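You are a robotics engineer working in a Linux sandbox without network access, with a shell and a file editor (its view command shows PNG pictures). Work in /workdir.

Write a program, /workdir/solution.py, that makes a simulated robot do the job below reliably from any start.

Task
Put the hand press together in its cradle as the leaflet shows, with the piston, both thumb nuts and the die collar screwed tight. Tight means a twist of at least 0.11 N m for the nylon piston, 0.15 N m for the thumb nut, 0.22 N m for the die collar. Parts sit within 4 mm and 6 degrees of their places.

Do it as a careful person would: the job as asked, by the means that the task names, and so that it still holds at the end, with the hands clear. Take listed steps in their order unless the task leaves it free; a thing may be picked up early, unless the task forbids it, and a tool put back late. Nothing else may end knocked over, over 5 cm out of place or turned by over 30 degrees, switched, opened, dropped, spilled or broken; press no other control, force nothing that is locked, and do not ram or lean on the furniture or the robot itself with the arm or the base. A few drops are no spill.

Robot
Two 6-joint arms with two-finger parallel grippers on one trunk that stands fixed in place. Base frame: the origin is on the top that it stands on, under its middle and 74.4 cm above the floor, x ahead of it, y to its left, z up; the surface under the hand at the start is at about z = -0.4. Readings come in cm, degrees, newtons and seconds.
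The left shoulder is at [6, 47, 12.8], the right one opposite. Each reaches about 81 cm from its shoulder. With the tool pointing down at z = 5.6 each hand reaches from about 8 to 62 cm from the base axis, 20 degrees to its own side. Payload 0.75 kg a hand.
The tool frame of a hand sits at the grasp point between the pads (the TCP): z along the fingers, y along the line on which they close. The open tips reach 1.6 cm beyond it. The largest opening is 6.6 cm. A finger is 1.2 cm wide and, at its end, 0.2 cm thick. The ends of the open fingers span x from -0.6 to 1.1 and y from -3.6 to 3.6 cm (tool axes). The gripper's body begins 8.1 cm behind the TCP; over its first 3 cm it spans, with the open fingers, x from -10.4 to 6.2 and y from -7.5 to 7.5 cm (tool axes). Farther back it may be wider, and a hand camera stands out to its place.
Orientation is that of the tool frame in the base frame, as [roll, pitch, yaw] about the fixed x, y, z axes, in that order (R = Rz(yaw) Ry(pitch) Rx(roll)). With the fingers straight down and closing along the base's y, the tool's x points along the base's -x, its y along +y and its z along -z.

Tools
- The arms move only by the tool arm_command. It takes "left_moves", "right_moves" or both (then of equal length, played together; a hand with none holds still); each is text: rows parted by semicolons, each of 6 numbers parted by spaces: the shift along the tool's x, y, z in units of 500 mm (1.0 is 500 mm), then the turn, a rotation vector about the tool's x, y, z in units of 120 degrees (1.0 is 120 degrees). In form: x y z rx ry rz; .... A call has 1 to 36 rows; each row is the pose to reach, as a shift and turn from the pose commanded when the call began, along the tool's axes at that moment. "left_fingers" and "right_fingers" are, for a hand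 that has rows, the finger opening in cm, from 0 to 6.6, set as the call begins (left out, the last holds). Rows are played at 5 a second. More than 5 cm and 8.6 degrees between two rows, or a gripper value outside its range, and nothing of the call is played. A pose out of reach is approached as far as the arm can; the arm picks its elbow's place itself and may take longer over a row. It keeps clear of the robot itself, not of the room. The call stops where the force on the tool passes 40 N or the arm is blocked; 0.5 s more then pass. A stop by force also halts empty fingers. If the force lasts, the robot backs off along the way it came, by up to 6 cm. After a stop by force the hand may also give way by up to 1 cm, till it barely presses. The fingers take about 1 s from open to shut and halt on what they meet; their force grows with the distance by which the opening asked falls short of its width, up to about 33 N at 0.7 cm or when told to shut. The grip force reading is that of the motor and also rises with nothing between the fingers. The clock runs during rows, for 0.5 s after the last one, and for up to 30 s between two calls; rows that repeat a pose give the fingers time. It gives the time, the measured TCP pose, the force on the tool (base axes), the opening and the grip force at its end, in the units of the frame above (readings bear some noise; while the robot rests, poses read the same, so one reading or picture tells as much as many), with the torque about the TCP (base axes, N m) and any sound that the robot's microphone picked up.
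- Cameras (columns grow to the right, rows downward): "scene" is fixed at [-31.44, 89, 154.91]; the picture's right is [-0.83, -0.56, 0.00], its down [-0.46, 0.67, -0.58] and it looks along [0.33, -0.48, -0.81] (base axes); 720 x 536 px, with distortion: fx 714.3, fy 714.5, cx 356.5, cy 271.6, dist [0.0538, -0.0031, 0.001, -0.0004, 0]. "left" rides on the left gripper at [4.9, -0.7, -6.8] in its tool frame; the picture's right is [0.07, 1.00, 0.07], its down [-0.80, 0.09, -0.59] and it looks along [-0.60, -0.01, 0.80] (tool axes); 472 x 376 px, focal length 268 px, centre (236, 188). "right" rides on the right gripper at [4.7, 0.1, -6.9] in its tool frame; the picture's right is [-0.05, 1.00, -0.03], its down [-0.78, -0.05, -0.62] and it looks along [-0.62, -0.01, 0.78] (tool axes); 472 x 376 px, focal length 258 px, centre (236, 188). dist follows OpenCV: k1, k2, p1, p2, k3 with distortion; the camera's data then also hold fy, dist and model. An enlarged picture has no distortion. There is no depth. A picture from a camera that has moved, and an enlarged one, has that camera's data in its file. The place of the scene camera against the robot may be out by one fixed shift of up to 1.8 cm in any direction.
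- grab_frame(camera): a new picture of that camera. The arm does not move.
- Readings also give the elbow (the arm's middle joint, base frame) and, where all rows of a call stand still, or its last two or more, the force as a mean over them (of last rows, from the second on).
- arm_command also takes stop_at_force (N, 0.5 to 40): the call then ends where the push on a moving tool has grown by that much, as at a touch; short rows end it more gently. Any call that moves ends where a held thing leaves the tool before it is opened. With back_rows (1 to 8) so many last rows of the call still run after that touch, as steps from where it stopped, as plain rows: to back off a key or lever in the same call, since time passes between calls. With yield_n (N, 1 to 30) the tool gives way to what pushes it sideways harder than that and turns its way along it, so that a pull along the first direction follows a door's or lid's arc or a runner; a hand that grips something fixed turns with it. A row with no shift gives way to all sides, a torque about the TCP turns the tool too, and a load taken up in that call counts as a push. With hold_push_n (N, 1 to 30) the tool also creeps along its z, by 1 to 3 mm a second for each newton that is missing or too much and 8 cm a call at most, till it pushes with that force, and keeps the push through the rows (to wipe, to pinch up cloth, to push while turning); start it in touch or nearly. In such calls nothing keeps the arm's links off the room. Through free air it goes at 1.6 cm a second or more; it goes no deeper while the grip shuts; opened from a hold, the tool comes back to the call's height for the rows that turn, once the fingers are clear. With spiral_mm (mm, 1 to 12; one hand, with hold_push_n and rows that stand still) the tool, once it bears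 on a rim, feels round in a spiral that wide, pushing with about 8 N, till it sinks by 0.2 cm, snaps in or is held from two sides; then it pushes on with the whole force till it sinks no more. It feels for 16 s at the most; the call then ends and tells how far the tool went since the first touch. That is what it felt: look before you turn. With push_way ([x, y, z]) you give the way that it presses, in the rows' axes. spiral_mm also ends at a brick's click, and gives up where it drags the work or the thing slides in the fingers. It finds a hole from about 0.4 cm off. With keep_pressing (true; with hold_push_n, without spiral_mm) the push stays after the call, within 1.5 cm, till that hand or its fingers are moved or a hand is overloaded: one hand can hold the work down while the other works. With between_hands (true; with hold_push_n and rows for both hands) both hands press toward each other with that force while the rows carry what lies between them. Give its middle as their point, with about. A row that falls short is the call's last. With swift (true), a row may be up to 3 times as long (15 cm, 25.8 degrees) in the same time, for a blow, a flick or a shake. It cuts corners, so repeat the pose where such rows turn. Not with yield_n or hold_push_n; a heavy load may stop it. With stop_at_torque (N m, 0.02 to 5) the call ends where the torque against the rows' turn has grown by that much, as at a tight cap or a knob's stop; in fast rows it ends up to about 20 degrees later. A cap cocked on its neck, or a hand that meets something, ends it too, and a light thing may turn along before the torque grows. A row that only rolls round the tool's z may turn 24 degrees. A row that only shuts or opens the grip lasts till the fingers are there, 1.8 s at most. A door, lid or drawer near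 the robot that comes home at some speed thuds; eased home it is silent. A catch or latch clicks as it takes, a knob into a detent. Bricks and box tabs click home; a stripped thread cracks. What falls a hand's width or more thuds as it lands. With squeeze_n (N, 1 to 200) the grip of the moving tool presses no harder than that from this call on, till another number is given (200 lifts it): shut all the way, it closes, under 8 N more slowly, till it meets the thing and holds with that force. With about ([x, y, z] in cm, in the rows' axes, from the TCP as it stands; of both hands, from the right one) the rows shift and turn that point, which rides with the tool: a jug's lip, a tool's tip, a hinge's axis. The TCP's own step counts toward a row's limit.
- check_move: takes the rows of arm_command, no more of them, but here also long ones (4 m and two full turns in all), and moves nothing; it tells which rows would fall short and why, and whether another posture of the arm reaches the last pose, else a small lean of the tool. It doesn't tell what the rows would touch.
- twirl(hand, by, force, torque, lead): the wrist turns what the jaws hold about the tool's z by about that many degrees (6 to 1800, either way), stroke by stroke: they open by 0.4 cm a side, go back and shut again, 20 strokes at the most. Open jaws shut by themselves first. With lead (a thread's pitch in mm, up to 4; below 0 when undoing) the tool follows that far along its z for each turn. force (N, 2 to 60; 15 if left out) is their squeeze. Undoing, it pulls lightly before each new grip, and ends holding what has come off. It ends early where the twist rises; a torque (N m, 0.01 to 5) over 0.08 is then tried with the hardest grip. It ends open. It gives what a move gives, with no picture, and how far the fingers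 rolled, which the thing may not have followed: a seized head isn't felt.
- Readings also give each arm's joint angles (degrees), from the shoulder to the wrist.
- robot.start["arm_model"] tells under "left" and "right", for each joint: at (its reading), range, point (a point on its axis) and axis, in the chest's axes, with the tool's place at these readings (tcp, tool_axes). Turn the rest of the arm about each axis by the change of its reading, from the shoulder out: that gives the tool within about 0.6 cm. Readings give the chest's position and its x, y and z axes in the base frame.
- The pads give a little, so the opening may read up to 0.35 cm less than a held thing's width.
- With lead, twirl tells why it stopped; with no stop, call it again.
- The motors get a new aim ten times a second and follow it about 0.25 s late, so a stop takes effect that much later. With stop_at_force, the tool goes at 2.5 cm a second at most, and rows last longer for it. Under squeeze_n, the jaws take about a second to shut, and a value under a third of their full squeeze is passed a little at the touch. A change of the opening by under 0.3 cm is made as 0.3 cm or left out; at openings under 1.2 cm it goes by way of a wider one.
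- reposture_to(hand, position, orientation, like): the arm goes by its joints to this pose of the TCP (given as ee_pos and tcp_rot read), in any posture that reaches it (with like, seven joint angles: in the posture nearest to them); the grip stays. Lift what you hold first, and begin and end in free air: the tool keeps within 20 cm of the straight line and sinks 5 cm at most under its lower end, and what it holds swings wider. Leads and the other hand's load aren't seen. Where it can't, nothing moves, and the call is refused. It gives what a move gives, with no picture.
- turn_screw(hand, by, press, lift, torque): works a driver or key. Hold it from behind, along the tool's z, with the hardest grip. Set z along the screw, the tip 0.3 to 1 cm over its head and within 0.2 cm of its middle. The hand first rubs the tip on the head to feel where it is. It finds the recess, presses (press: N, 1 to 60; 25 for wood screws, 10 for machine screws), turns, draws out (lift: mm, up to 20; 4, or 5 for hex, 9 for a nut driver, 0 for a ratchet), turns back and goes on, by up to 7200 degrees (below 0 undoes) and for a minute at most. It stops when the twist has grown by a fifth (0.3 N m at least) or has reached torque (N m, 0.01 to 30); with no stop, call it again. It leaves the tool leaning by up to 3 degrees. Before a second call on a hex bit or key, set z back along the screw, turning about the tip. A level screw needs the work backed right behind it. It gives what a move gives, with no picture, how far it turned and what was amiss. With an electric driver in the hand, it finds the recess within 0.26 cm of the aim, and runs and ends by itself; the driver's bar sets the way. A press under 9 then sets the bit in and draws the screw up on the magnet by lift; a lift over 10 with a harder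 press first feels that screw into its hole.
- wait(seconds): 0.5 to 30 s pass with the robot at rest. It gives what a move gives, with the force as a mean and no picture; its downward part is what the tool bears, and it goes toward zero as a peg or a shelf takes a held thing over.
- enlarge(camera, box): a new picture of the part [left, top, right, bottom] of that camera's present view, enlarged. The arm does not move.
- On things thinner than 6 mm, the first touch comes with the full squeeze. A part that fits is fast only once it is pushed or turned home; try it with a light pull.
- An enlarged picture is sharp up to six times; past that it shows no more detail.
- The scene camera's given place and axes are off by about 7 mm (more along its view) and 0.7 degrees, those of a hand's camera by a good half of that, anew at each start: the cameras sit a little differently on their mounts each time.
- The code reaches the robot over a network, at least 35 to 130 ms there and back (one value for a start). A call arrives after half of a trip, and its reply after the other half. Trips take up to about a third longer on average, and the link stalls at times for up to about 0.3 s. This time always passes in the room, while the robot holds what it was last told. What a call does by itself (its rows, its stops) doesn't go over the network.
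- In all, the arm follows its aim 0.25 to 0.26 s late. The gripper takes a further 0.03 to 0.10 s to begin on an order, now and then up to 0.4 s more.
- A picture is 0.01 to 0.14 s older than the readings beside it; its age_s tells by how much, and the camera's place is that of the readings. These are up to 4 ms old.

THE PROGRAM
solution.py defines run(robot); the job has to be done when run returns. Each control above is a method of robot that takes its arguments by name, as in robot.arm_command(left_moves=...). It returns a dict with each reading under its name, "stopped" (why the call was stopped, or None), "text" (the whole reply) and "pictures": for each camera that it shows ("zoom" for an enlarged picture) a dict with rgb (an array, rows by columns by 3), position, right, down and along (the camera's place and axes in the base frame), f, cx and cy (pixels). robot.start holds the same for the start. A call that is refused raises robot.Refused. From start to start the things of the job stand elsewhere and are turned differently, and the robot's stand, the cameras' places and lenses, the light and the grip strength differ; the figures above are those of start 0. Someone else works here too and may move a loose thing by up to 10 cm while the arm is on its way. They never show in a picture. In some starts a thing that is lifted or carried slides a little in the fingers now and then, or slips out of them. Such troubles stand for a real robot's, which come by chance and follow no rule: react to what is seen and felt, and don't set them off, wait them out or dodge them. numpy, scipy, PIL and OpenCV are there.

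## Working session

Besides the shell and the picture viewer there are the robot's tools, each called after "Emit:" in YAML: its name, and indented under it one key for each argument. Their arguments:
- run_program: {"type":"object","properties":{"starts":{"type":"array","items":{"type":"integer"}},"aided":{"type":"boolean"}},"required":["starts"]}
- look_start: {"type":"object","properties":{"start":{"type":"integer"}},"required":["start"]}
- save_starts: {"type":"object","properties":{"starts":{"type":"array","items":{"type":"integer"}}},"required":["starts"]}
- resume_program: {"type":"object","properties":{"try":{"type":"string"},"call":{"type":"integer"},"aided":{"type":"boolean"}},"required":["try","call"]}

Start 0 reads:
t: 0.0
left_ee_pos: [30.13, 18.5, 27.42]
left_tcp_rot: [179.4, -0.5, 179.9]
left_ft_force: [0.2, 0.7, -0.8]
left_torque: [0.02, 0.01, -0.05]
left_opening: 6.59
left_grasp_force: 0.1
left_joint angles: [49.7, 4.1, 0.0, 76.2, 0.0, 100.6, 49.6]
left_elbow: [11.19, 40.82, 42.31]
right_ee_pos: [33.02, -12.42, 21.97]
right_tcp_rot: [-179.2, -0.7, -179.8]
right_ft_force: [0.3, -0.3, 0.4]
right_torque: [-0.02, -0.05, -0.01]
right_opening: 6.59
right_grasp_force: 0.1
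right_joint angles: [52.0, 16.7, 0.0, 69.3, 0.1, 95.1, 51.8]
right_elbow: [14.81, -35.71, 39.81]
chest position: [0.0, -0.01, 12.81]
chest axes: [[1.0, 0.0, 0.0], [0.0, 1.0, 0.0], [0.0, 0.0, 1.0]]
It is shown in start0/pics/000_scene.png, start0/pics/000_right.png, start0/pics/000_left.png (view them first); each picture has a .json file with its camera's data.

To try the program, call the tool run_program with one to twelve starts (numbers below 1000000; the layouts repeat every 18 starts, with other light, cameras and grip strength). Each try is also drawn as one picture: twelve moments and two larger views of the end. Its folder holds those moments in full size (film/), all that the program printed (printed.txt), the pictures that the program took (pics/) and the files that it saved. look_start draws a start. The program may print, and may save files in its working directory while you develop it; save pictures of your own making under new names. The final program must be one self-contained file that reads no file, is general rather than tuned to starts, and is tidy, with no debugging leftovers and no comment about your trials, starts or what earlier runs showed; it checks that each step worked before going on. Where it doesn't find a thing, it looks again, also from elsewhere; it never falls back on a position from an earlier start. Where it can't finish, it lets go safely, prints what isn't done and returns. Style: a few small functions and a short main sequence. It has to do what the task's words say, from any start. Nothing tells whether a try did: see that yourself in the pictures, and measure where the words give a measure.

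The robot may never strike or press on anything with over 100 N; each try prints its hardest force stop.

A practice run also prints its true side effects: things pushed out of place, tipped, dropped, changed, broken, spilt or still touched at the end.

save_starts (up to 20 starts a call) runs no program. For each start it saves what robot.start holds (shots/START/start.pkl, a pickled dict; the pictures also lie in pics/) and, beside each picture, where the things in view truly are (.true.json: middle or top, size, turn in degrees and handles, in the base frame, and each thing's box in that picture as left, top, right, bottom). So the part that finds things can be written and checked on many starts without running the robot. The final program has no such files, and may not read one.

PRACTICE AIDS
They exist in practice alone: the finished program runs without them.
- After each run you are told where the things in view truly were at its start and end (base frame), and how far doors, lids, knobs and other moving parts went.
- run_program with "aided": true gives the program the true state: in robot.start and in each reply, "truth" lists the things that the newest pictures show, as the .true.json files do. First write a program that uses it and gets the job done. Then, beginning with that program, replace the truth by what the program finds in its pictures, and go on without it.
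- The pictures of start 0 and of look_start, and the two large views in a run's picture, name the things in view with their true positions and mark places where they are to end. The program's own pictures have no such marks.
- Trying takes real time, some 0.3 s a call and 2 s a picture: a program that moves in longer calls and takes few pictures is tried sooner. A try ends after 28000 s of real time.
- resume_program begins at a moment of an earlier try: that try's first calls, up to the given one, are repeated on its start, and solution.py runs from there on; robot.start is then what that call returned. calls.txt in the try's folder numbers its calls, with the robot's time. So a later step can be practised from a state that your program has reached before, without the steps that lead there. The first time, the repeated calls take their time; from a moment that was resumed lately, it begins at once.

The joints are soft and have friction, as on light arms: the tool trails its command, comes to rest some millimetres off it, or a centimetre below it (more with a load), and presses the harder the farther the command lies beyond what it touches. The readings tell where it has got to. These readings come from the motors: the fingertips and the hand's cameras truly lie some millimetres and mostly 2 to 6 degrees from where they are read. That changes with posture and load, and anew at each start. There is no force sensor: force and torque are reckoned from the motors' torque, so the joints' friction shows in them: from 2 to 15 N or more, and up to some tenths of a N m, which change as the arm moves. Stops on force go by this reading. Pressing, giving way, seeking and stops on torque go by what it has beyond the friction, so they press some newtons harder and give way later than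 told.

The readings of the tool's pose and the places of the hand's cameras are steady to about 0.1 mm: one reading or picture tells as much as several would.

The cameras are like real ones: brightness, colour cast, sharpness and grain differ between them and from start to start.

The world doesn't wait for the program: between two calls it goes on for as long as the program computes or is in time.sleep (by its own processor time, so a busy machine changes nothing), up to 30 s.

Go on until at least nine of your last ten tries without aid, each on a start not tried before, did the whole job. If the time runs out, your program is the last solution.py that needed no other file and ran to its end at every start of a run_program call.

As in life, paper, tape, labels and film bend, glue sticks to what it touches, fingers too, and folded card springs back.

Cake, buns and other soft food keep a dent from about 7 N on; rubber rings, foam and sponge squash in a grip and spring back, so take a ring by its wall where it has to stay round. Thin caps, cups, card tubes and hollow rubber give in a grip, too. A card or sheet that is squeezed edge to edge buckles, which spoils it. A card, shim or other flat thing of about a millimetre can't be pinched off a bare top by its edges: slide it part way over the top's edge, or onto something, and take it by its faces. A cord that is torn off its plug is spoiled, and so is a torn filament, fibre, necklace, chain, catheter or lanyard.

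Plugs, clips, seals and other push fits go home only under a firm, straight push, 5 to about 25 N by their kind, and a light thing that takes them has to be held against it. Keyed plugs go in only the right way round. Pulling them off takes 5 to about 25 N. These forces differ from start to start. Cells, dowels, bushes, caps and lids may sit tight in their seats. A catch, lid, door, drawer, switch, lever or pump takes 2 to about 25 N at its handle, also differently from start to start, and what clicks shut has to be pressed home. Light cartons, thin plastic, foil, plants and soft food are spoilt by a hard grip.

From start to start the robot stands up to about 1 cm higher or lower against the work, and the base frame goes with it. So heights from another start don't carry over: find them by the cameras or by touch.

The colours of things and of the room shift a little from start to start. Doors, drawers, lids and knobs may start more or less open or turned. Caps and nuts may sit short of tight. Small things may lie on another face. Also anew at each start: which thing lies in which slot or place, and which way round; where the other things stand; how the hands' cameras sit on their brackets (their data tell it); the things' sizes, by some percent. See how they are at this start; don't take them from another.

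```bash
cd /workdir; ls -laR . | head -60; nproc; free -g; python3 -c "import cv2, numpy, scipy; print(cv2.__version__, numpy.__version__, scipy.__version__)"
```

```text
.:
total 16
drwxr-xr-x  4 agent agent 4096 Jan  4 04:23 .
drwxr-xr-x 22 root  root  4096 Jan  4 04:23 ..
drwxr-xr-x  2 agent agent 4096 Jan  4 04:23 pics
drwxr-xr-x  3 agent agent 4096 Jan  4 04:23 start0

./pics:
total 8
drwxr-xr-x 2 agent agent 4096 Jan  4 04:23 .
drwxr-xr-x 4 agent agent 4096 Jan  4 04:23 ..

./start0:
total 12
drwxr-xr-x 3 agent agent 4096 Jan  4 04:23 .
drwxr-xr-x 4 agent agent 4096 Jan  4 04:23 ..
drwxr-xr-x 2 agent agent 4096 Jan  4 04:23 pics

./start0/pics:
total 1136
drwxr-xr-x 2 agent agent   4096 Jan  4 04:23 .
drwxr-xr-x 3 agent agent   4096 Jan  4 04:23 ..
-rw-r--r-- 1 agent agent    195 Jan  1  1970 000_left.json
-rw-r--r-- 1 agent agent 288462 Jan  1  1970 000_left.png
-rw-r--r-- 1 agent agent    195 Jan  1  1970 000_right.json
-rw-r--r-- 1 agent agent 221016 Jan  1  1970 000_right.png
-rw-r--r-- 1 agent agent    275 Jan  1  1970 000_scene.json
-rw-r--r-- 1 agent agent 628942 Jan  1  1970 000_scene.png
2
               total        used        free      shared  buff/cache   available
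Mem:               3           0           3           0           0           3
Swap:              0           0           0
4.12.0 2.3.5 1.16.1
```

View /workdir/start0/pics/000_scene.png

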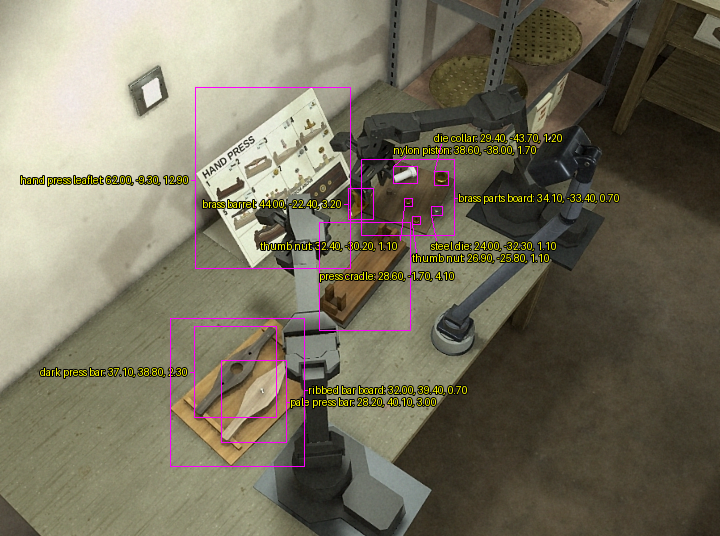

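View /workdir/start0/pics/000_right.png

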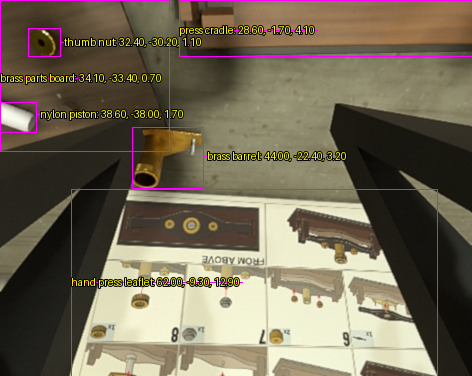

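View /workdir/start0/pics/000_left.png

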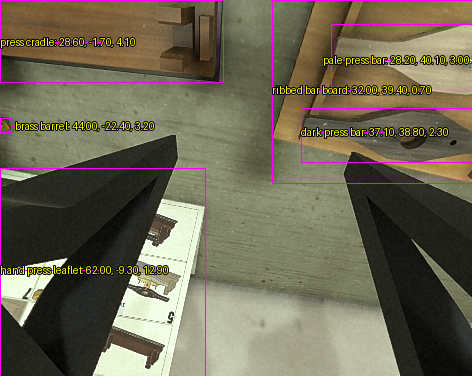

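Emit:
save_starts:
  starts: [0,1,2,3,4,5,6,7,8,9,10,11,12,13,14,15,16,17]

```text
shots/0: start.pkl, pics/000_scene.true.json, pics/000_right.true.json, pics/000_left.true.json
shots/1: start.pkl, pics/000_scene.true.json, pics/000_right.true.json, pics/000_left.true.json
shots/2: start.pkl, pics/000_scene.true.json, pics/000_right.true.json, pics/000_left.true.json
shots/3: start.pkl, pics/000_scene.true.json, pics/000_right.true.json, pics/000_left.true.json
shots/4: start.pkl, pics/000_scene.true.json, pics/000_right.true.json, pics/000_left.true.json
shots/5: start.pkl, pics/000_scene.true.json, pics/000_right.true.json, pics/000_left.true.json
shots/6: start.pkl, pics/000_scene.true.json, pics/000_right.true.json, pics/000_left.true.json
shots/7: start.pkl, pics/000_scene.true.json, pics/000_right.true.json, pics/000_left.true.json
shots/8: start.pkl, pics/000_scene.true.json, pics/000_right.true.json, pics/000_left.true.json
shots/9: start.pkl, pics/000_scene.true.json, pics/000_right.true.json, pics/000_left.true.json
shots/10: start.pkl, pics/000_scene.true.json, pics/000_right.true.json, pics/000_left.true.json
shots/11: start.pkl, pics/000_scene.true.json, pics/000_right.true.json, pics/000_left.true.json
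shots/12: start.pkl, pics/000_scene.true.json, pics/000_right.true.json, pics/000_left.true.json
shots/13: start.pkl, pics/000_scene.true.json, pics/000_right.true.json, pics/000_left.true.json
shots/14: start.pkl, pics/000_scene.true.json, pics/000_right.true.json, pics/000_left.true.json
shots/15: start.pkl, pics/000_scene.true.json, pics/000_right.true.json, pics/000_left.true.json
shots/16: start.pkl, pics/000_scene.true.json, pics/000_right.true.json, pics/000_left.true.json
shots/17: start.pkl, pics/000_scene.true.json, pics/000_right.true.json, pics/000_left.true.json
```

```bash
cd /workdir; cat start0/pics/*.json; echo; ls -R shots | head -40
```

```text
{"position": [25.31, 17.58, 34.27], "right": [-0.065, 0.9964, -0.0551], "down": [0.8041, 0.085, 0.5884], "along": [0.5909, -0.0062, -0.8067], "f": 267.9, "cx": 236.0, "cy": 188.0, "age_s": 0.033}{"position": [28.36, -12.31, 28.97], "right": [0.0422, 0.999, 0.0115], "down": [0.791, -0.0404, 0.6105], "along": [0.6104, -0.0168, -0.7919], "f": 258.2, "cx": 236.0, "cy": 188.0, "age_s": 0.054}{"position": [-31.44, 89.0, 154.91], "right": [-0.8268, -0.5625, 0.0], "down": [-0.4576, 0.6726, -0.5816], "along": [0.3271, -0.4808, -0.8135], "f": 714.3, "cx": 356.5, "cy": 271.6, "fy": 714.5, "dist": [0.0538, -0.0031, 0.001, -0.0004, 0], "model": "radial", "age_s": 0.038}
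shots:
0
1
10
11
12
13
14
15
16
17
2
3
4
5
6
7
8
9

shots/0:
pics
start.pkl

shots/0/pics:
000_left.json
000_left.png
000_left.true.json
000_right.json
000_right.png
000_right.true.json
000_scene.json
000_scene.png
000_scene.true.json

shots/1:
pics
start.pkl

shots/1/pics:
```

```bash
cd /workdir; cat shots/0/pics/000_scene.true.json; echo; python3 -c "
import pickle
d=pickle.load(open('shots/0/start.pkl','rb'))
for k,v in d.items():
    if k=='pictures':
        for c,p in v.items(): print(c,{a:(b.shape if a=='rgb' else b) for a,b in p.items()})
    else: print(k,repr(v))
"
```

```text
{"time_s": 0.0, "things": [{"name": "pale press bar", "centre": [28.2, 40.1, 3.0], "size": [27.4, 6.4, 2.5], "yaw": 90.0, "tilt": 0, "foot_top_z": [1.7, 4.2], "box": [221, 360, 286, 442]}, {"name": "brass barrel", "centre": [44.0, -22.4, 3.2], "size": [11.9, 4.1, 6.2], "yaw": -86.0, "tilt": 14, "foot_top_z": [-0.5, 6.8], "box": [348, 188, 373, 219]}, {"name": "dark press bar", "centre": [37.1, 38.8, 2.3], "size": [27.4, 6.4, 1.2], "yaw": -90.0, "tilt": 0, "foot_top_z": [1.7, 3.0], "box": [194, 326, 276, 417]}, {"name": "steel die", "centre": [24.0, -32.3, 1.1], "size": [2.8, 2.8, 1.5], "yaw": -36.0, "tilt": 0, "foot_top_z": [0.4, 1.9], "box": [431, 206, 442, 215]}, {"name": "nylon piston", "centre": [38.6, -38.0, 1.7], "size": [3.2, 3.2, 6.6], "yaw": 60.0, "tilt": 96, "foot_top_z": [-0.2, 3.7], "box": [393, 166, 417, 183]}, {"name": "thumb nut", "centre": [32.4, -30.2, 1.1], "size": [2.2, 2.2, 1.5], "yaw": 130.0, "tilt": 0, "foot_top_z": [0.4, 1.9], "box": [404, 198, 412, 206]}, {"name": "thumb nut", "centre": [26.9, -25.8, 1.1], "size": [2.2, 2.2, 1.5], "yaw": -135.0, "tilt": 0, "foot_top_z": [0.4, 1.9], "box": [412, 216, 420, 224]}, {"name": "die collar", "centre": [29.4, -43.7, 1.2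], "size": [3.9, 3.9, 1.6], "yaw": -104.0, "tilt": 0, "foot_top_z": [0.4, 2.0], "box": [434, 171, 448, 185]}, {"name": "press cradle", "centre": [28.6, -1.7, 4.1], "size": [31.2, 10.4, 9.1], "yaw": -90.0, "tilt": 0, "foot_top_z": [-0.4, 8.7], "box": [319, 222, 410, 330]}, {"name": "brass parts board", "centre": [34.1, -33.4, 0.7], "size": [22.7, 19.9, 2.3], "yaw": -80.0, "tilt": 0, "foot_top_z": [-0.4, 1.9], "box": [361, 159, 454, 235]}, {"name": "hand press leaflet", "centre": [62.0, -9.3, 12.9], "size": [42.0, 19.3, 26.5], "yaw": -95.0, "tilt": 0, "foot_top_z": [-0.4, 26.1], "box": [195, 87, 350, 268]}, {"name": "ribbed bar board", "centre": [32.0, 39.4, 0.7], "size": [33.1, 20.7, 2.1], "yaw": -97.0, "tilt": 0, "foot_top_z": [-0.4, 1.7], "box": [170, 318, 304, 466]}]}
stopped None
text 't: 0.0\nleft_ee_pos: [30.13, 18.5, 27.42]\nleft_tcp_rot: [179.4, -0.5, 179.9]\nleft_ft_force: [0.2, 0.7, -0.8]\nleft_torque: [0.02, 0.01, -0.05]\nleft_opening: 6.59\nleft_grasp_force: 0.1\nleft_joint angles: [49.7, 4.1, 0.0, 76.2, 0.0, 100.6, 49.6]\nleft_elbow: [11.19, 40.82, 42.31]\nright_ee_pos: [33.02, -12.42, 21.97]\nright_tcp_rot: [-179.2, -0.7, -179.8]\nright_ft_force: [0.3, -0.3, 0.4]\nright_torque: [-0.02, -0.05, -0.01]\nright_opening: 6.59\nright_grasp_force: 0.1\nright_joint angles: [52.0, 16.7, 0.0, 69.3, 0.1, 95.1, 51.8]\nright_elbow: [14.81, -35.71, 39.81]\nchest position: [0.0, -0.01, 12.81]\nchest axes: [[1.0, 0.0, 0.0], [0.0, 1.0, 0.0], [0.0, 0.0, 1.0]]'
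t 0.0
left_ee_pos [30.13, 18.5, 27.42]
left_tcp_rot [179.4, -0.5, 179.9]
left_ft_force [0.2, 0.7, -0.8]
left_torque [0.02, 0.01, -0.05]
left_opening 6.59
left_grasp_force 0.1
left_joint angles [49.7, 4.1, 0.0, 76.2, 0.0, 100.6, 49.6]
left_elbow [11.19, 40.82, 42.31]
right_ee_pos [33.02, -12.42, 21.97]
right_tcp_rot [-179.2, -0.7, -179.8]
right_ft_force [0.3, -0.3, 0.4]
right_torque [-0.02, -0.05, -0.01]
right_opening 6.59
right_grasp_force 0.1
right_joint angles [52.0, 16.7, 0.0, 69.3, 0.1, 95.1, 51.8]
right_elbow [14.81, -35.71, 39.81]
chest position [0.0, -0.01, 12.81]
chest axes [[1.0, 0.0, 0.0], [0.0, 1.0, 0.0], [0.0, 0.0, 1.0]]
scene {'position': array([-31.44,  89.  , 154.91]), 'right': array([-0.8268, -0.5625,  0.    ]), 'down': array([-0.4576,  0.6726, -0.5816]), 'along': array([ 0.3271, -0.4808, -0.8135]), 'f': 714.3, 'cx': 356.5, 'cy': 271.6, 'fy': 714.5, 'dist': array([ 0.0538, -0.0031,  0.001 , -0.0004,  0.    ]), 'model': 'radial', 'age_s': 0.038, 'rgb': (536, 720, 3)}
right {'position': array([ 28.36, -12.31,  28.97]), 'right': array([0.0422, 0.999 , 0.0115]), 'down': array([ 0.791 , -0.0404,  0.6105]), 'along': array([ 0.6104, -0.0168, -0.7919]), 'f': 258.2, 'cx': 236.0, 'cy': 188.0, 'age_s': 0.054, 'rgb': (376, 472, 3)}
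left {'position': array([25.31, 17.58, 34.27]), 'right': array([-0.065 ,  0.9964, -0.0551]), 'down': array([0.8041, 0.085 , 0.5884]), 'along': array([ 0.5909, -0.0062, -0.8067]), 'f': 267.9, 'cx': 236.0, 'cy': 188.0, 'age_s': 0.033, 'rgb': (376, 472, 3)}
arm_model {'left': {'at': [49.75, 4.06, 0.0, 76.17, 0.01, 100.62, 49.57], 'range': [[-175.0, 175.0], [-104.0, 70.0], [0.0, 0.0], [2.0, 178.0], [-175.0, 175.0], [-105.0, 126.0], [-175.0, 175.0]], 'point': [[6.0, 47.0, -4.8], [6.0, 47.0, 0.0], [6.0, 47.0, 0.0], [11.21, 40.85, 29.51], [23.95, 25.8, 32.9], [30.31, 18.28, 34.6], [30.21, 18.4, 24.13]], 'axis': [[0.0, 0.0, -1.0], [0.7632, 0.6461, 0.0], [0.0, 0.0, 0.0], [0.7632, 0.6461, 0.0], [-0.6368, 0.7521, -0.1698], [0.7632, 0.6461, -0.0001], [0.0096, -0.0111, 0.9999]], 'slides': [False, False, False, False, False, False, False], 'tcp': [30.13, 18.5, 14.63], 'tool_axes': [[-1.0, 0.0022, 0.0088], [0.0023, 0.9999, 0.0111], [-0.0088, 0.0111, -0.9999]]}, 'right': {'at': [51.98, 16.66, 0.0, 69.31, 0.09, 95.05, 51.75], 'range': [[-175.0, 175.0], [-104.0, 70.0], [0.0, 0.0], [2.0, 178.0], [-175.0, 175.0], [-105.0, 126.0], [-175.0, 175.0]], 'point': [[6.0, -47.0, -4.8], [6.0, -47.0, 0.0], [6.0, -47.0, 0.0], [14.81, -35.73, 27.04], [27.1, -20.01, 28.44], [33.25, -12.16, 29.14], [33.12, -12.29, 18.67]], 'axis': [[0.0, 0.0, 1.0], [-0.7878, 0.616, 0.0], [0.0, 0.0, 0.0], [-0.7878, 0.616, 0.0], [0.6145, 0.7858, 0.0702], [-0.7878, 0.6159, 0.0016], [-0.0123, -0.0131, -0.9998]], 'slides': [False, False, False, False, False, False, False], 'tcp': [33.01, -12.42, 9.17], 'tool_axes': [[-0.9999, -0.0031, 0.0115], [-0.0033, 0.9999, -0.0131], [-0.0115, -0.0131, -0.9998]]}}
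```

```bash
cd /workdir; python3 -c "
import cv2, numpy as np
for k in range(3):
    ims=[cv2.imread(f'shots/{i}/pics/000_scene.png') for i in range(6*k,6*k+6)]
    cv2.imwrite(f'pics/m{k}.png',np.vstack([np.hstack(ims[:3]),np.hstack(ims[3:])]))
"
```

```text
(no output)
```

View /workdir/pics/m0.png

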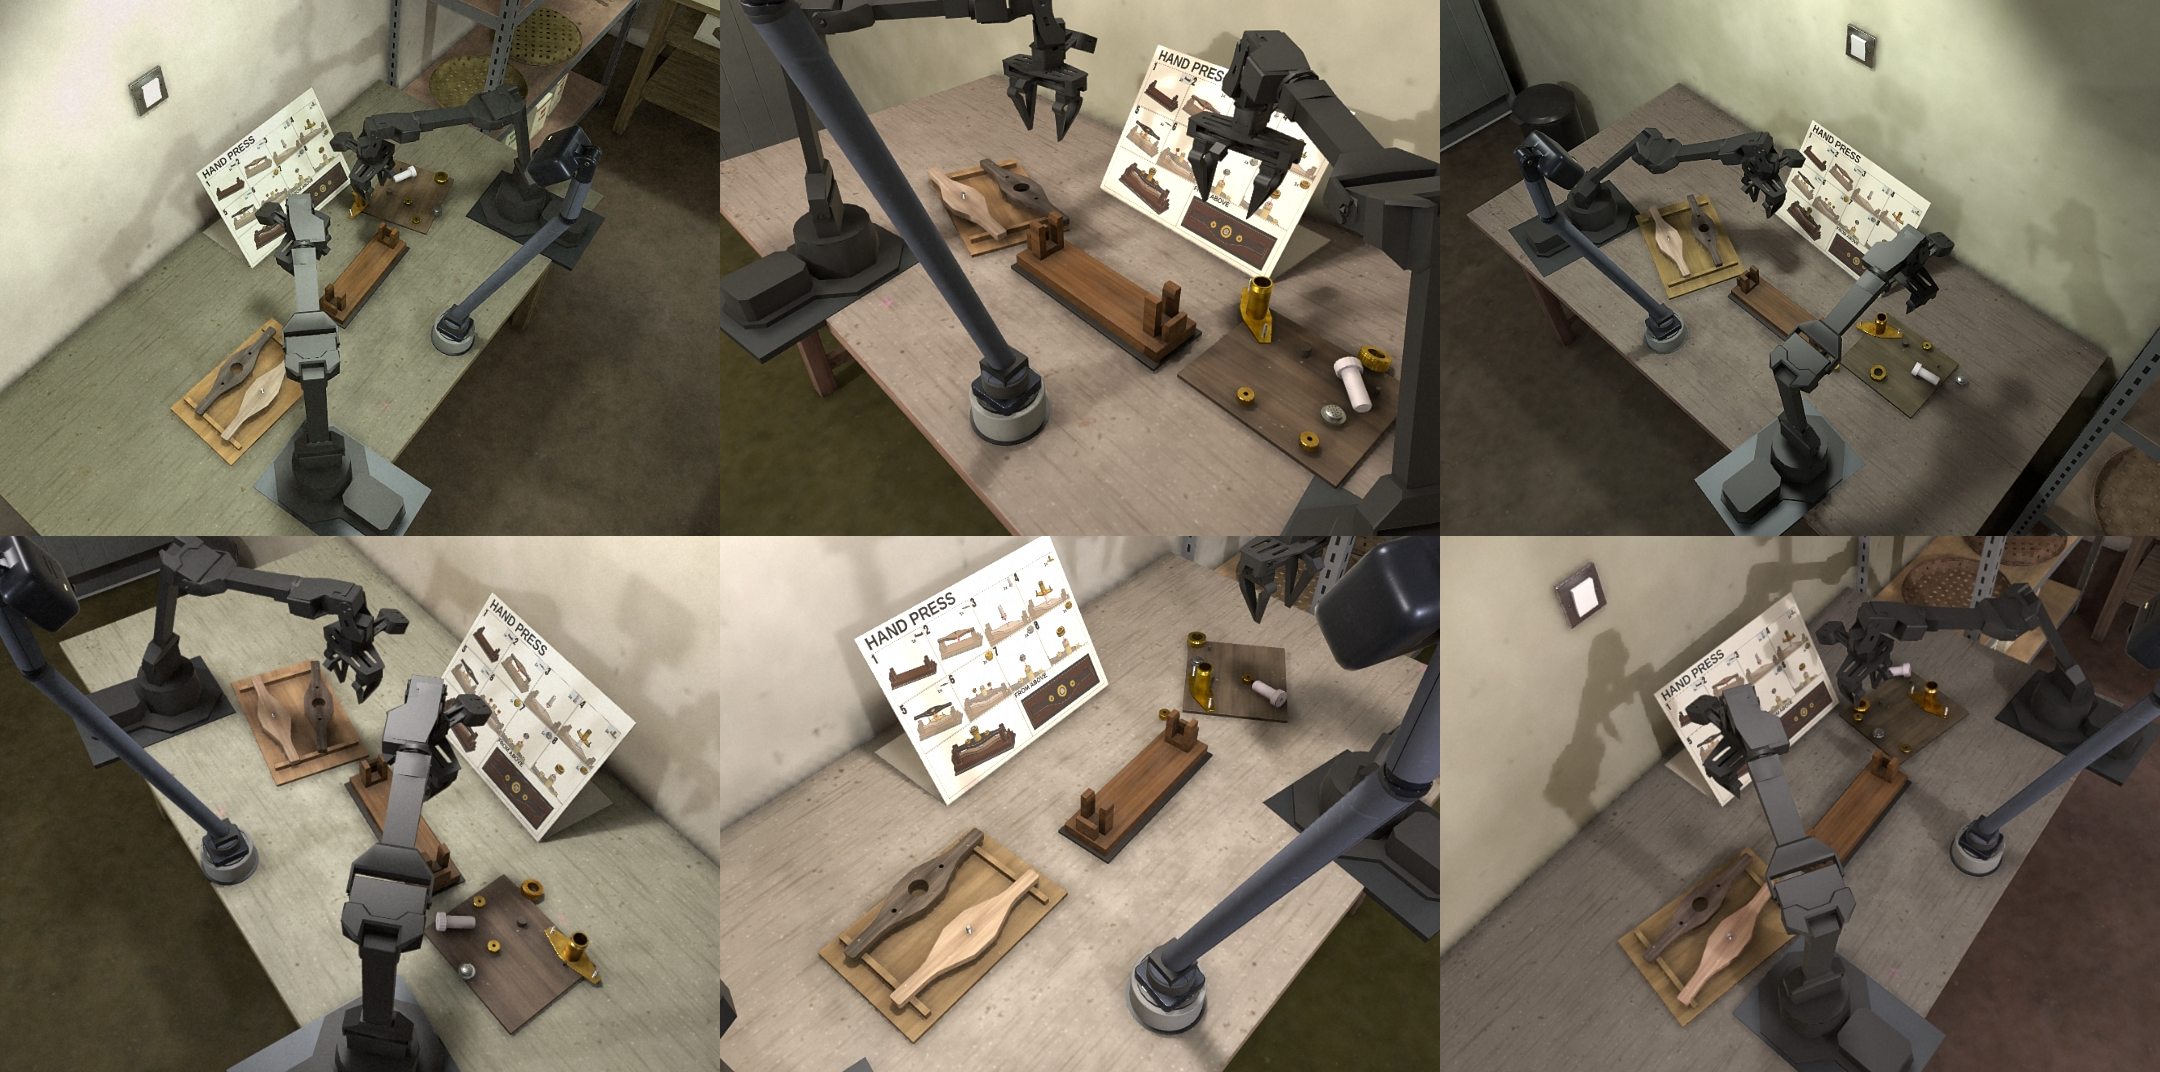

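```bash
cd /workdir; python3 -c "
import json
for i in range(18):
    d=json.load(open(f'shots/{i}/pics/000_scene.true.json'))
    print('---',i)
    for t in d['things']: print('  ',t['name'][:14].ljust(14),t['centre'],t['size'],t['yaw'],t['tilt'],t['foot_top_z'])
" | head -130
```

```text
--- 0
   pale press bar [28.2, 40.1, 3.0] [27.4, 6.4, 2.5] 90.0 0 [1.7, 4.2]
   brass barrel   [44.0, -22.4, 3.2] [11.9, 4.1, 6.2] -86.0 14 [-0.5, 6.8]
   dark press bar [37.1, 38.8, 2.3] [27.4, 6.4, 1.2] -90.0 0 [1.7, 3.0]
   steel die      [24.0, -32.3, 1.1] [2.8, 2.8, 1.5] -36.0 0 [0.4, 1.9]
   nylon piston   [38.6, -38.0, 1.7] [3.2, 3.2, 6.6] 60.0 96 [-0.2, 3.7]
   thumb nut      [32.4, -30.2, 1.1] [2.2, 2.2, 1.5] 130.0 0 [0.4, 1.9]
   thumb nut      [26.9, -25.8, 1.1] [2.2, 2.2, 1.5] -135.0 0 [0.4, 1.9]
   die collar     [29.4, -43.7, 1.2] [3.9, 3.9, 1.6] -104.0 0 [0.4, 2.0]
   press cradle   [28.6, -1.7, 4.1] [31.2, 10.4, 9.1] -90.0 0 [-0.4, 8.7]
   brass parts bo [34.1, -33.4, 0.7] [22.7, 19.9, 2.3] -80.0 0 [-0.4, 1.9]
   hand press lea [62.0, -9.3, 12.9] [42.0, 19.3, 26.5] -95.0 0 [-0.4, 26.1]
   ribbed bar boa [32.0, 39.4, 0.7] [33.1, 20.7, 2.1] -97.0 0 [-0.4, 1.7]
--- 1
   pale press bar [30.8, 41.9, 3.0] [29.7, 7.0, 2.7] 75.0 0 [1.7, 4.4]
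   brass barrel   [37.7, -17.8, 4.1] [12.9, 4.5, 6.8] 38.0 0 [0.7, 7.4]
   dark press bar [40.7, 35.6, 2.4] [29.7, 7.0, 1.3] 77.0 0 [1.7, 3.0]
   steel die      [25.2, -34.8, 1.5] [3.1, 3.1, 1.6] 40.0 0 [0.7, 2.3]
   nylon piston   [31.3, -35.2, 2.2] [3.5, 3.5, 7.2] -142.0 96 [0.1, 4.3]
   thumb nut      [20.8, -24.5, 1.5] [2.4, 2.4, 1.6] 76.0 0 [0.7, 2.3]
   thumb nut      [19.1, -34.0, 1.5] [2.4, 2.4, 1.6] 139.0 0 [0.7, 2.3]
   die collar     [38.8, -35.4, 1.4] [4.2, 4.2, 1.7] 57.0 20 [-0.4, 3.1]
   press cradle   [26.0, 4.4, 4.8] [33.8, 11.3, 9.8] -98.0 0 [-0.1, 9.7]
   ribbed bar boa [36.4, 39.1, 0.8] [30.5, 19.5, 1.9] -116.0 0 [-0.1, 1.7]
   brass parts bo [28.4, -28.3, 1.1] [24.6, 21.5, 2.5] -98.0 0 [-0.1, 2.3]
   hand press lea [59.5, 3.4, 13.1] [42.0, 19.3, 26.5] -101.0 0 [-0.1, 26.4]
--- 2
   pale press bar [16.9, 24.3, 3.2] [27.5, 6.5, 2.5] 78.0 0 [1.9, 4.4]
   brass barrel   [43.5, -33.6, 3.8] [12.0, 4.1, 6.3] -54.0 0 [0.7, 7.0]
   dark press bar [26.9, 21.6, 2.5] [27.5, 6.5, 1.2] 73.0 0 [1.9, 3.2]
   steel die      [49.5, -56.7, 0.7] [2.8, 2.8, 1.5] 147.0 0 [-0.1, 1.4]
   nylon piston   [43.0, -50.7, 2.1] [3.2, 3.2, 6.6] -71.0 96 [0.1, 4.0]
   thumb nut      [49.1, -44.9, 1.4] [2.2, 2.2, 1.5] -118.0 0 [0.7, 2.2]
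   die collar     [34.3, -43.0, 1.5] [3.9, 3.9, 1.6] -64.0 0 [0.7, 2.3]
   hand press lea [58.6, -4.2, 13.2] [42.0, 19.3, 26.5] -86.0 0 [-0.1, 26.5]
   press cradle   [26.8, -14.7, 4.5] [31.3, 10.4, 9.1] -81.0 0 [-0.1, 9.0]
   ribbed bar boa [21.4, 21.5, 0.9] [32.1, 22.1, 2.0] -105.0 0 [-0.1, 1.9]
   brass parts bo [40.8, -43.5, 1.1] [22.8, 19.9, 2.3] -82.0 0 [-0.1, 2.2]
--- 3
   pale press bar [22.8, 28.0, 2.9] [27.8, 6.5, 2.5] 84.0 0 [1.7, 4.2]
   brass barrel   [44.8, -48.2, 3.6] [12.1, 4.2, 6.3] 96.0 0 [0.5, 6.8]
   dark press bar [33.3, 26.8, 2.3] [27.8, 6.5, 1.2] 66.0 0 [1.7, 2.9]
   steel die      [26.7, -42.0, 1.2] [2.9, 2.9, 1.5] 116.0 0 [0.5, 2.0]
   nylon piston   [30.2, -33.6, 1.9] [3.3, 3.3, 6.7] -28.0 96 [-0.1, 3.8]
   thumb nut      [33.4, -40.7, 1.2] [2.2, 2.2, 1.5] 132.0 0 [0.5, 2.0]
   thumb nut      [36.3, -32.2, 1.2] [2.2, 2.2, 1.5] 148.0 0 [0.5, 2.0]
   die collar     [46.6, -34.6, 1.0] [3.9, 3.9, 1.6] -124.0 14 [-0.5, 2.4]
   ribbed bar boa [28.1, 27.4, 0.7] [33.3, 21.2, 2.0] -96.0 0 [-0.3, 1.7]
   press cradle   [32.7, -10.6, 4.3] [31.6, 10.5, 9.2] -93.0 0 [-0.3, 8.9]
   hand press lea [64.0, -5.2, 13.0] [42.0, 19.3, 26.5] -89.0 0 [-0.3, 26.2]
   brass parts bo [35.8, -41.6, 0.9] [23.0, 20.1, 2.3] -83.0 0 [-0.3, 2.0]
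--- 4
   pale press bar [22.8, 17.0, 3.2] [27.0, 6.3, 2.4] 103.0 0 [2.0, 4.4]
   brass barrel   [43.5, -46.8, 3.8] [11.7, 4.1, 6.1] -25.0 0 [0.7, 6.9]
   dark press bar [33.6, 19.2, 2.6] [27.0, 6.3, 1.2] 107.0 0 [2.0, 3.2]
   steel die      [50.2, -51.9, 1.5] [2.8, 2.8, 1.5] 25.0 0 [0.7, 2.2]
   nylon piston   [34.8, -55.8, 2.1] [3.2, 3.2, 6.5] 0.0 96 [0.2, 4.0]
   thumb nut      [42.7, -36.8, 0.7] [2.1, 2.1, 1.5] -74.0 0 [0.0, 1.5]
   thumb nut      [40.2, -56.0, 1.5] [2.1, 2.1, 1.5] -118.0 0 [0.7, 2.2]
   die collar     [55.6, -56.7, 1.5] [3.8, 3.8, 1.6] -145.0 0 [0.7, 2.3]
   press cradle   [30.8, -20.8, 4.4] [30.7, 10.2, 8.9] -75.0 0 [0.0, 8.9]
   ribbed bar boa [27.7, 18.1, 1.0] [30.3, 20.2, 2.0] -77.0 0 [0.0, 2.0]
   brass parts bo [42.7, -55.4, 1.1] [22.4, 19.6, 2.2] -45.0 0 [0.0, 2.2]
--- 5
   pale press bar [26.3, 48.0, 2.7] [29.4, 6.9, 2.6] 96.0 0 [1.4, 4.0]
   brass barrel   [31.7, -29.6, 3.7] [12.8, 4.4, 6.7] -5.0 0 [0.3, 7.0]
   dark press bar [35.9, 46.5, 2.0] [29.4, 6.9, 1.3] 90.0 0 [1.4, 2.7]
   steel die      [35.4, -13.6, 1.1] [3.0, 3.0, 1.6] -171.0 0 [0.3, 2.0]
   nylon piston   [44.3, -33.2, 1.5] [3.4, 3.4, 7.1] 28.0 105 [-1.1, 4.1]
   thumb nut      [27.4, -13.5, 1.1] [2.3, 2.3, 1.6] 152.0 0 [0.3, 2.0]
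   thumb nut      [42.2, -14.4, 1.1] [2.3, 2.3, 1.6] 48.0 0 [0.3, 2.0]
   die collar     [44.1, -18.1, 1.2] [4.2, 4.2, 1.7] -113.0 0 [0.3, 2.1]
   press cradle   [25.7, 9.9, 4.4] [33.5, 11.2, 9.7] -87.0 0 [-0.5, 9.3]
   brass parts bo [34.8, -23.6, 0.7] [24.3, 21.3, 2.4] -99.0 0 [-0.5, 2.0]
   hand press lea [59.7, 4.1, 12.8] [42.0, 19.3, 26.5] -91.0 0 [-0.5, 26.1]
   ribbed bar boa [30.4, 47.4, 0.5] [32.8, 22.4, 1.9] -99.0 0 [-0.5, 1.4]
--- 6
   pale press bar [20.8, 16.0, 2.5] [27.4, 6.4, 2.5] 126.0 0 [1.2, 3.7]
   brass barrel   [40.6, -40.2, 3.0] [11.9, 4.1, 6.2] -109.0 0 [-0.2, 6.1]
   dark press bar [29.8, 22.5, 1.9] [27.4, 6.4, 1.2] -54.0 0 [1.2, 2.5]
   steel die      [32.1, -38.7, 0.6] [2.8, 2.8, 1.5] 43.0 0 [-0.2, 1.4]
   nylon piston   [34.7, -53.9, 0.9] [3.2, 3.2, 6.6] 121.0 90 [-1.0, 2.8]
   thumb nut      [49.5, -35.4, 0.6] [2.2, 2.2, 1.5] 123.0 0 [-0.2, 1.4]
   thumb nut      [37.3, -61.4, -0.2] [2.2, 2.2, 1.5] -77.0 0 [-0.9, 0.6]
   die collar     [45.0, -55.3, 0.7] [3.9, 3.9, 1.6] 39.0 0 [-0.2, 1.5]
   brass parts bo [42.6, -45.6, 0.2] [22.7, 19.8, 2.3] -80.0 0 [-0.9, 1.4]
   press cradle   [29.9, -17.3, 3.6] [31.2, 10.4, 9.1] -80.0 0 [-0.9, 8.2]
   ribbed bar boa [24.9, 19.0, 0.2] [32.8, 20.6, 2.1] -54.0 0 [-0.9, 1.2]
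   hand press lea [61.5, -15.2, 12.4] [42.0, 19.3, 26.5] -81.0 0 [-0.9, 25.6]
--- 7
   pale press bar [30.0, 40.1, 3.4] [28.6, 6.7, 2.6] 91.0 0 [2.1, 4.6]
   brass barrel   [40.1, -19.6, 3.9] [12.4, 4.3, 6.5] -90.0 6 [0.0, 7.7]
   dark press bar [39.0, 38.4, 2.7] [28.6, 6.7, 1.3] -99.0 0 [2.1, 3.4]
   steel die      [35.1, -41.3, 1.6] [3.0, 3.0, 1.6] -177.0 0 [0.8, 2.4]
   nylon piston   [46.5, -29.3, 2.2] [3.4, 3.4, 6.9] -106.0 96 [0.2, 4.3]
   thumb nut      [48.4, -35.3, 1.6] [2.3, 2.3, 1.6] 176.0 0 [0.8, 2.4]
   thumb nut      [45.6, -38.9, 1.6] [2.3, 2.3, 1.6] 7.0 0 [0.8, 2.4]
   die collar     [48.1, -42.8, 1.6] [4.0, 4.0, 1.7] 48.0 0 [0.8, 2.5]
   press cradle   [29.3, -1.8, 4.7] [32.6, 10.9, 9.5] -89.0 0 [0.0, 9.5]
   brass parts bo [38.7, -34.0, 1.2] [23.7, 20.7, 2.4] -78.0 0 [0.0, 2.4]
   ribbed bar boa [34.0, 39.3, 1.0] [29.7, 20.6, 2.1] -99.0 0 [0.0, 2.1]
   hand press lea [61.0, 1.7, 13.3] [42.0, 19.3, 26.5] -85.0 0 [0.0, 26.5]
--- 8
   pale press bar [26.6, 45.6, 3.2] [27.6, 6.5, 2.5] 80.0 0 [2.0, 4.4]
   brass barrel   [39.6, -19.6, 3.9] [12.0, 4.1, 6.3] 116.0 0 [0.8, 7.0]
   dark press bar [39.1, 42.0, 2.6] [27.6, 6.5, 1.2] 102.0 0 [2.0, 3.2]
   steel die      [44.8, -14.1, 1.2] [2.9, 2.9, 1.5] 140.0 36 [-0.6, 3.0]
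   nylon piston   [25.6, -37.3, 1.3] [3.2, 3.2, 6.7] -79.0 95 [-1.1, 3.7]
   thumb nut      [29.2, -15.6, 1.5] [2.2, 2.2, 1.5] 170.0 0 [0.8, 2.3]
   thumb nut      [32.1, -25.6, 1.5] [2.2, 2.2, 1.5] -47.0 0 [0.8, 2.3]
   die collar     [31.0, -36.0, 0.8] [3.9, 3.9, 1.6] 103.0 0 [0.0, 1.6]
   brass parts bo [34.4, -21.8, 1.1] [22.8, 20.0, 2.3] -87.0 0 [0.0, 2.3]
   press cradle   [25.0, 8.2, 4.6] [31.4, 10.5, 9.1] -87.0 0 [0.0, 9.1]
   hand press lea [57.6, 3.4, 13.3] [42.0, 19.3, 26.5] -90.0 0 [0.0, 26.5]
   ribbed bar boa [32.1, 43.9, 1.0] [32.0, 21.5, 2.0] -91.0 0 [0.0, 2.0]
--- 9
   pale press bar [23.4, 40.1, 2.5] [28.0, 6.6, 2.5] 99.0 0 [1.3, 3.8]
   brass barrel   [38.7, -32.4, 3.1] [12.1, 4.2, 6.4] 172.0 0 [0.0, 6.3]
   dark press bar [31.7, 39.4, 1.9] [28.0, 6.6, 1.3] 103.0 0 [1.3, 2.5]
   steel die      [24.2, -22.4, 0.7] [2.9, 2.9, 1.5] 66.0 0 [0.0, 1.5]
   nylon piston   [29.6, -39.5, 1.4] [3.3, 3.3, 6.7] 18.0 96 [-0.6, 3.4]
   thumb nut      [17.3, -22.5, 0.0] [2.2, 2.2, 1.5] 92.0 0 [-0.8, 0.7]
   thumb nut      [36.7, -38.0, 0.7] [2.2, 2.2, 1.5] 140.0 0 [0.0, 1.5]
   die collar     [39.0, -24.8, 0.8] [4.0, 4.0, 1.6] 35.0 0 [0.0, 1.6]
   press cradle   [23.3, 3.6, 3.8] [31.8, 10.6, 9.3] -93.0 0 [-0.8, 8.4]
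   brass parts bo [29.7, -29.3, 0.3] [23.1, 20.2, 2.3] -94.0 0 [-0.8, 1.5]
   ribbed bar boa [28.5, 39.9, 0.2] [32.3, 20.7, 2.1] -92.0 0 [-0.8, 1.3]
   hand press lea [56.2, 1.4, 12.5] [42.0, 19.3, 26.5] -99.0 0 [-0.8, 25.7]
--- 10
   pale press bar [26.2, 51.2, 2.8] [27.3, 6.4, 2.4] 92.0 0 [1.6, 4.0]
```

```bash
cd /workdir; cat > solution.py <<'EOF'
import numpy as np, cv2, time
def run(robot):
    print([a for a in dir(robot) if not a.startswith('_')])
    for box in ([130,0,400,270],[130,40,270,170],[240,0,380,130],[160,140,300,270],[260,100,400,230],[440,80,580,200],[330,160,500,330],[90,280,360,510]):
        r=robot.enlarge(camera='scene',box=box)
        print(r['text'], {k:(v.shape if k=='rgb' else v) for k,v in r['pictures']['zoom'].items()})
    r=robot.grab_frame(camera='left'); print(r.keys(), r['text'])
EOF
```

```text
(no output)
```

Emit:
run_program:
  starts: [4]

```text
start 4: the program ran to its end; ended at 1 s after 9 calls; force stops 0; side effects: none; picture: runs/002_start4/film.png
truly, at the start (base frame, cm): pale press bar middle [22.8, 17.0, 3.2], turned 103.0 degrees; brass barrel middle [43.5, -46.8, 3.8], turned -25.0 degrees; dark press bar middle [33.6, 19.2, 2.6], turned 107.0 degrees; steel die middle [50.2, -51.9, 1.5], turned 25.0 degrees; nylon piston middle [34.8, -55.8, 2.1], turned 0.0 degrees; thumb nut middle [42.7, -36.8, 0.7], turned -74.0 degrees; thumb nut middle [40.2, -56.0, 1.5], turned -118.0 degrees; die collar middle [55.6, -56.7, 1.5], turned -145.0 degrees; press cradle middle [30.8, -20.8, 4.4], turned -75.0 degrees; ribbed bar board middle [27.7, 18.1, 1.0], turned -77.0 degrees; brass parts board middle [42.7, -55.4, 1.1], turned -45.0 degrees
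truly, at the end (base frame, cm): pale press bar middle [22.8, 17.0, 3.2], turned 103.0 degrees; brass barrel middle [43.5, -46.8, 3.8], turned -25.0 degrees; dark press bar middle [33.6, 19.2, 2.6], turned 107.0 degrees; steel die middle [50.2, -51.9, 1.5], turned 25.0 degrees; nylon piston middle [34.8, -55.8, 2.1], turned 0.0 degrees; thumb nut middle [42.7, -36.8, 0.7], turned -74.0 degrees; thumb nut middle [40.2, -56.0, 1.5], turned -118.0 degrees; die collar middle [55.6, -56.7, 1.5], turned -145.0 degrees; press cradle middle [30.8, -20.8, 4.4], turned -75.0 degrees; ribbed bar board middle [27.7, 18.1, 1.0], turned -77.0 degrees; brass parts board middle [42.7, -55.4, 1.1], turned -45.0 degrees
used', 'start']
2.01 times; it has an f, cx and cy of its own {'position': array([-30.29,  36.92,  91.98]), 'right': array([-0.6073, -0.7945,  0.    ]), 'down': array([-0.5973,  0.4566, -0.6593]), 'along': array([ 0.5238, -0.4004, -0.7519]), 'f': 1449.0, 'cx': 564.3, 'cy': 535.2, 'age_s': 0.087, 'rgb': (540, 720, 3)}
4.17 times; it has an f, cx and cy of its own {'position': array([-30.29,  36.92,  91.98]), 'right': array([-0.6073, -0.7945,  0.    ]), 'down': array([-0.5973,  0.4566, -0.6593]), 'along': array([ 0.5238, -0.4004, -0.7519]), 'f': 3007.0, 'cx': 1054.2, 'cy': 945.4, 'age_s': 0.09, 'rgb': (540, 720, 3)}
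4.18 times; it has an f, cx and cy of its own {'position': array([-30.29,  36.92,  91.98]), 'right': array([-0.6073, -0.7945,  0.    ]), 'down': array([-0.5973,  0.4566, -0.6593]), 'along': array([ 0.5238, -0.4004, -0.7519]), 'f': 3016.5, 'cx': 599.0, 'cy': 1114.2, 'age_s': 0.103, 'rgb': (540, 720, 3)}
4.16 times; it has an f, cx and cy of its own {'position': array([-30.29,  36.92,  91.98]), 'right': array([-0.6073, -0.7945,  0.    ]), 'down': array([-0.5973,  0.4566, -0.6593]), 'along': array([ 0.5238, -0.4004, -0.7519]), 'f': 2999.6, 'cx': 929.2, 'cy': 530.1, 'age_s': 0.106, 'rgb': (540, 720, 3)}
4.16 times; it has an f, cx and cy of its own {'position': array([-30.29,  36.92,  91.98]), 'right': array([-0.6073, -0.7945,  0.    ]), 'down': array([-0.5973,  0.4566, -0.6593]), 'along': array([ 0.5238, -0.4004, -0.7519]), 'f': 3001.4, 'cx': 514.9, 'cy': 696.4, 'age_s': 0.119, 'rgb': (540, 720, 3)}
4.51 times; it has an f, cx and cy of its own {'position': array([-30.29,  36.92,  91.98]), 'right': array([-0.6073, -0.7945,  0.    ]), 'down': array([-0.5973,  0.4566, -0.6593]), 'along': array([ 0.5238, -0.4004, -0.7519]), 'f': 3254.1, 'cx': -281.3, 'cy': 844.2, 'age_s': 0.065, 'rgb': (540, 720, 3)}
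3.18 times; it has an f, cx and cy of its own {'position': array([-30.29,  36.92,  91.98]), 'right': array([-0.6073, -0.7945,  0.    ]), 'down': array([-0.5973,  0.4566, -0.6593]), 'along': array([ 0.5238, -0.4004, -0.7519]), 'f': 2293.5, 'cx': 208.6, 'cy': 341.7, 'age_s': 0.088, 'rgb': (540, 720, 3)}
2.36 times; it has an f, cx and cy of its own {'position': array([-30.29,  36.92,  91.98]), 'right': array([-0.6073, -0.7945,  0.    ]), 'down': array([-0.5973,  0.4566, -0.6593]), 'along': array([ 0.5238, -0.4004, -0.7519]), 'f': 1704.0, 'cx': 694.0, 'cy': -28.7, 'age_s': 0.091, 'rgb': (540, 720, 3)}
dict_keys(['stopped', 'text', 'taken', 'pictures']) taken
```

```bash
cd /workdir; ls -R runs/002_start4; cat runs/002_start4/printed.txt | head -3; cat runs/002_start4/calls.txt
```

```text
runs/002_start4:
calls.txt
film
film.png
pics
printed.txt
solution.py

runs/002_start4/film:
00_0s.png
01_0s.png
02_0s.png
03_0s.png
04_0s.png
05_0s.png
06_1s.png
07_1s.png
08_1s.png
09_1s.png
10_1s.png
11_1s.png

runs/002_start4/pics:
000_left.json
000_left.png
000_right.json
000_right.png
000_scene.json
000_scene.png
001_zoom.json
001_zoom.png
002_zoom.json
002_zoom.png
003_zoom.json
003_zoom.png
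004_zoom.json
004_zoom.png
005_zoom.json
005_zoom.png
006_zoom.json
006_zoom.png
007_zoom.json
007_zoom.png
008_zoom.json
008_zoom.png
009_left.json
009_left.png
['Refused', 'start']
2.01 times; it has an f, cx and cy of its own {'position': array([-30.29,  36.92,  91.98]), 'right': array([-0.6073, -0.7945,  0.    ]), 'down': array([-0.5973,  0.4566, -0.6593]), 'along': array([ 0.5238, -0.4004, -0.7519]), 'f': 1449.0, 'cx': 564.3, 'cy': 535.2, 'age_s': 0.087, 'rgb': (540, 720, 3)}
4.17 times; it has an f, cx and cy of its own {'position': array([-30.29,  36.92,  91.98]), 'right': array([-0.6073, -0.7945,  0.    ]), 'down': array([-0.5973,  0.4566, -0.6593]), 'along': array([ 0.5238, -0.4004, -0.7519]), 'f': 3007.0, 'cx': 1054.2, 'cy': 945.4, 'age_s': 0.09, 'rgb': (540, 720, 3)}
1 0.1 s enlarge
2 0.1 s enlarge
3 0.2 s enlarge
4 0.3 s enlarge
5 0.4 s enlarge
6 0.4 s enlarge
7 0.5 s enlarge
8 0.6 s enlarge
9 0.7 s grab_frame
```

View /workdir/runs/002_start4/pics/001_zoom.png

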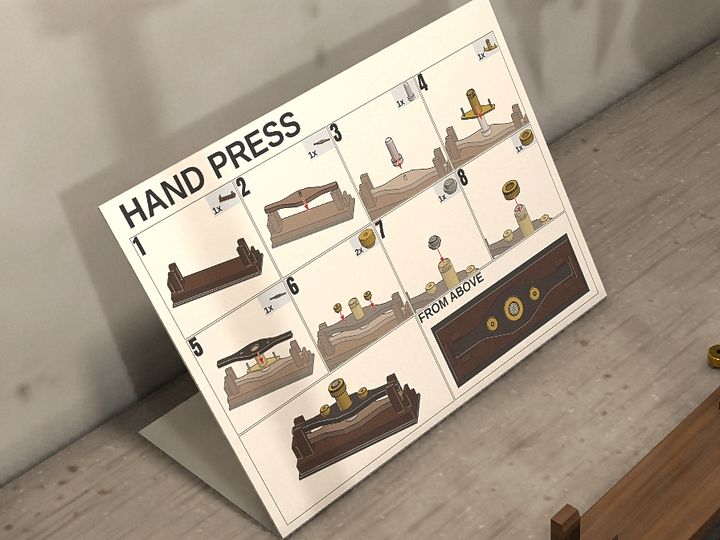

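```bash
cd /workdir; python3 -c "
import cv2, numpy as np
ims=[cv2.imread(f'runs/002_start4/pics/00{i}_zoom.png') for i in (2,3,4,5)]
cv2.imwrite('pics/a.png',np.vstack([np.hstack(ims[:2]),np.hstack(ims[2:])]))
ims=[cv2.imread(f'runs/002_start4/pics/00{i}_zoom.png') for i in (6,7,8,1)]
cv2.imwrite('pics/b.png',np.vstack([np.hstack(ims[:2]),np.hstack(ims[2:])]))
"
```

```text
(no output)
```

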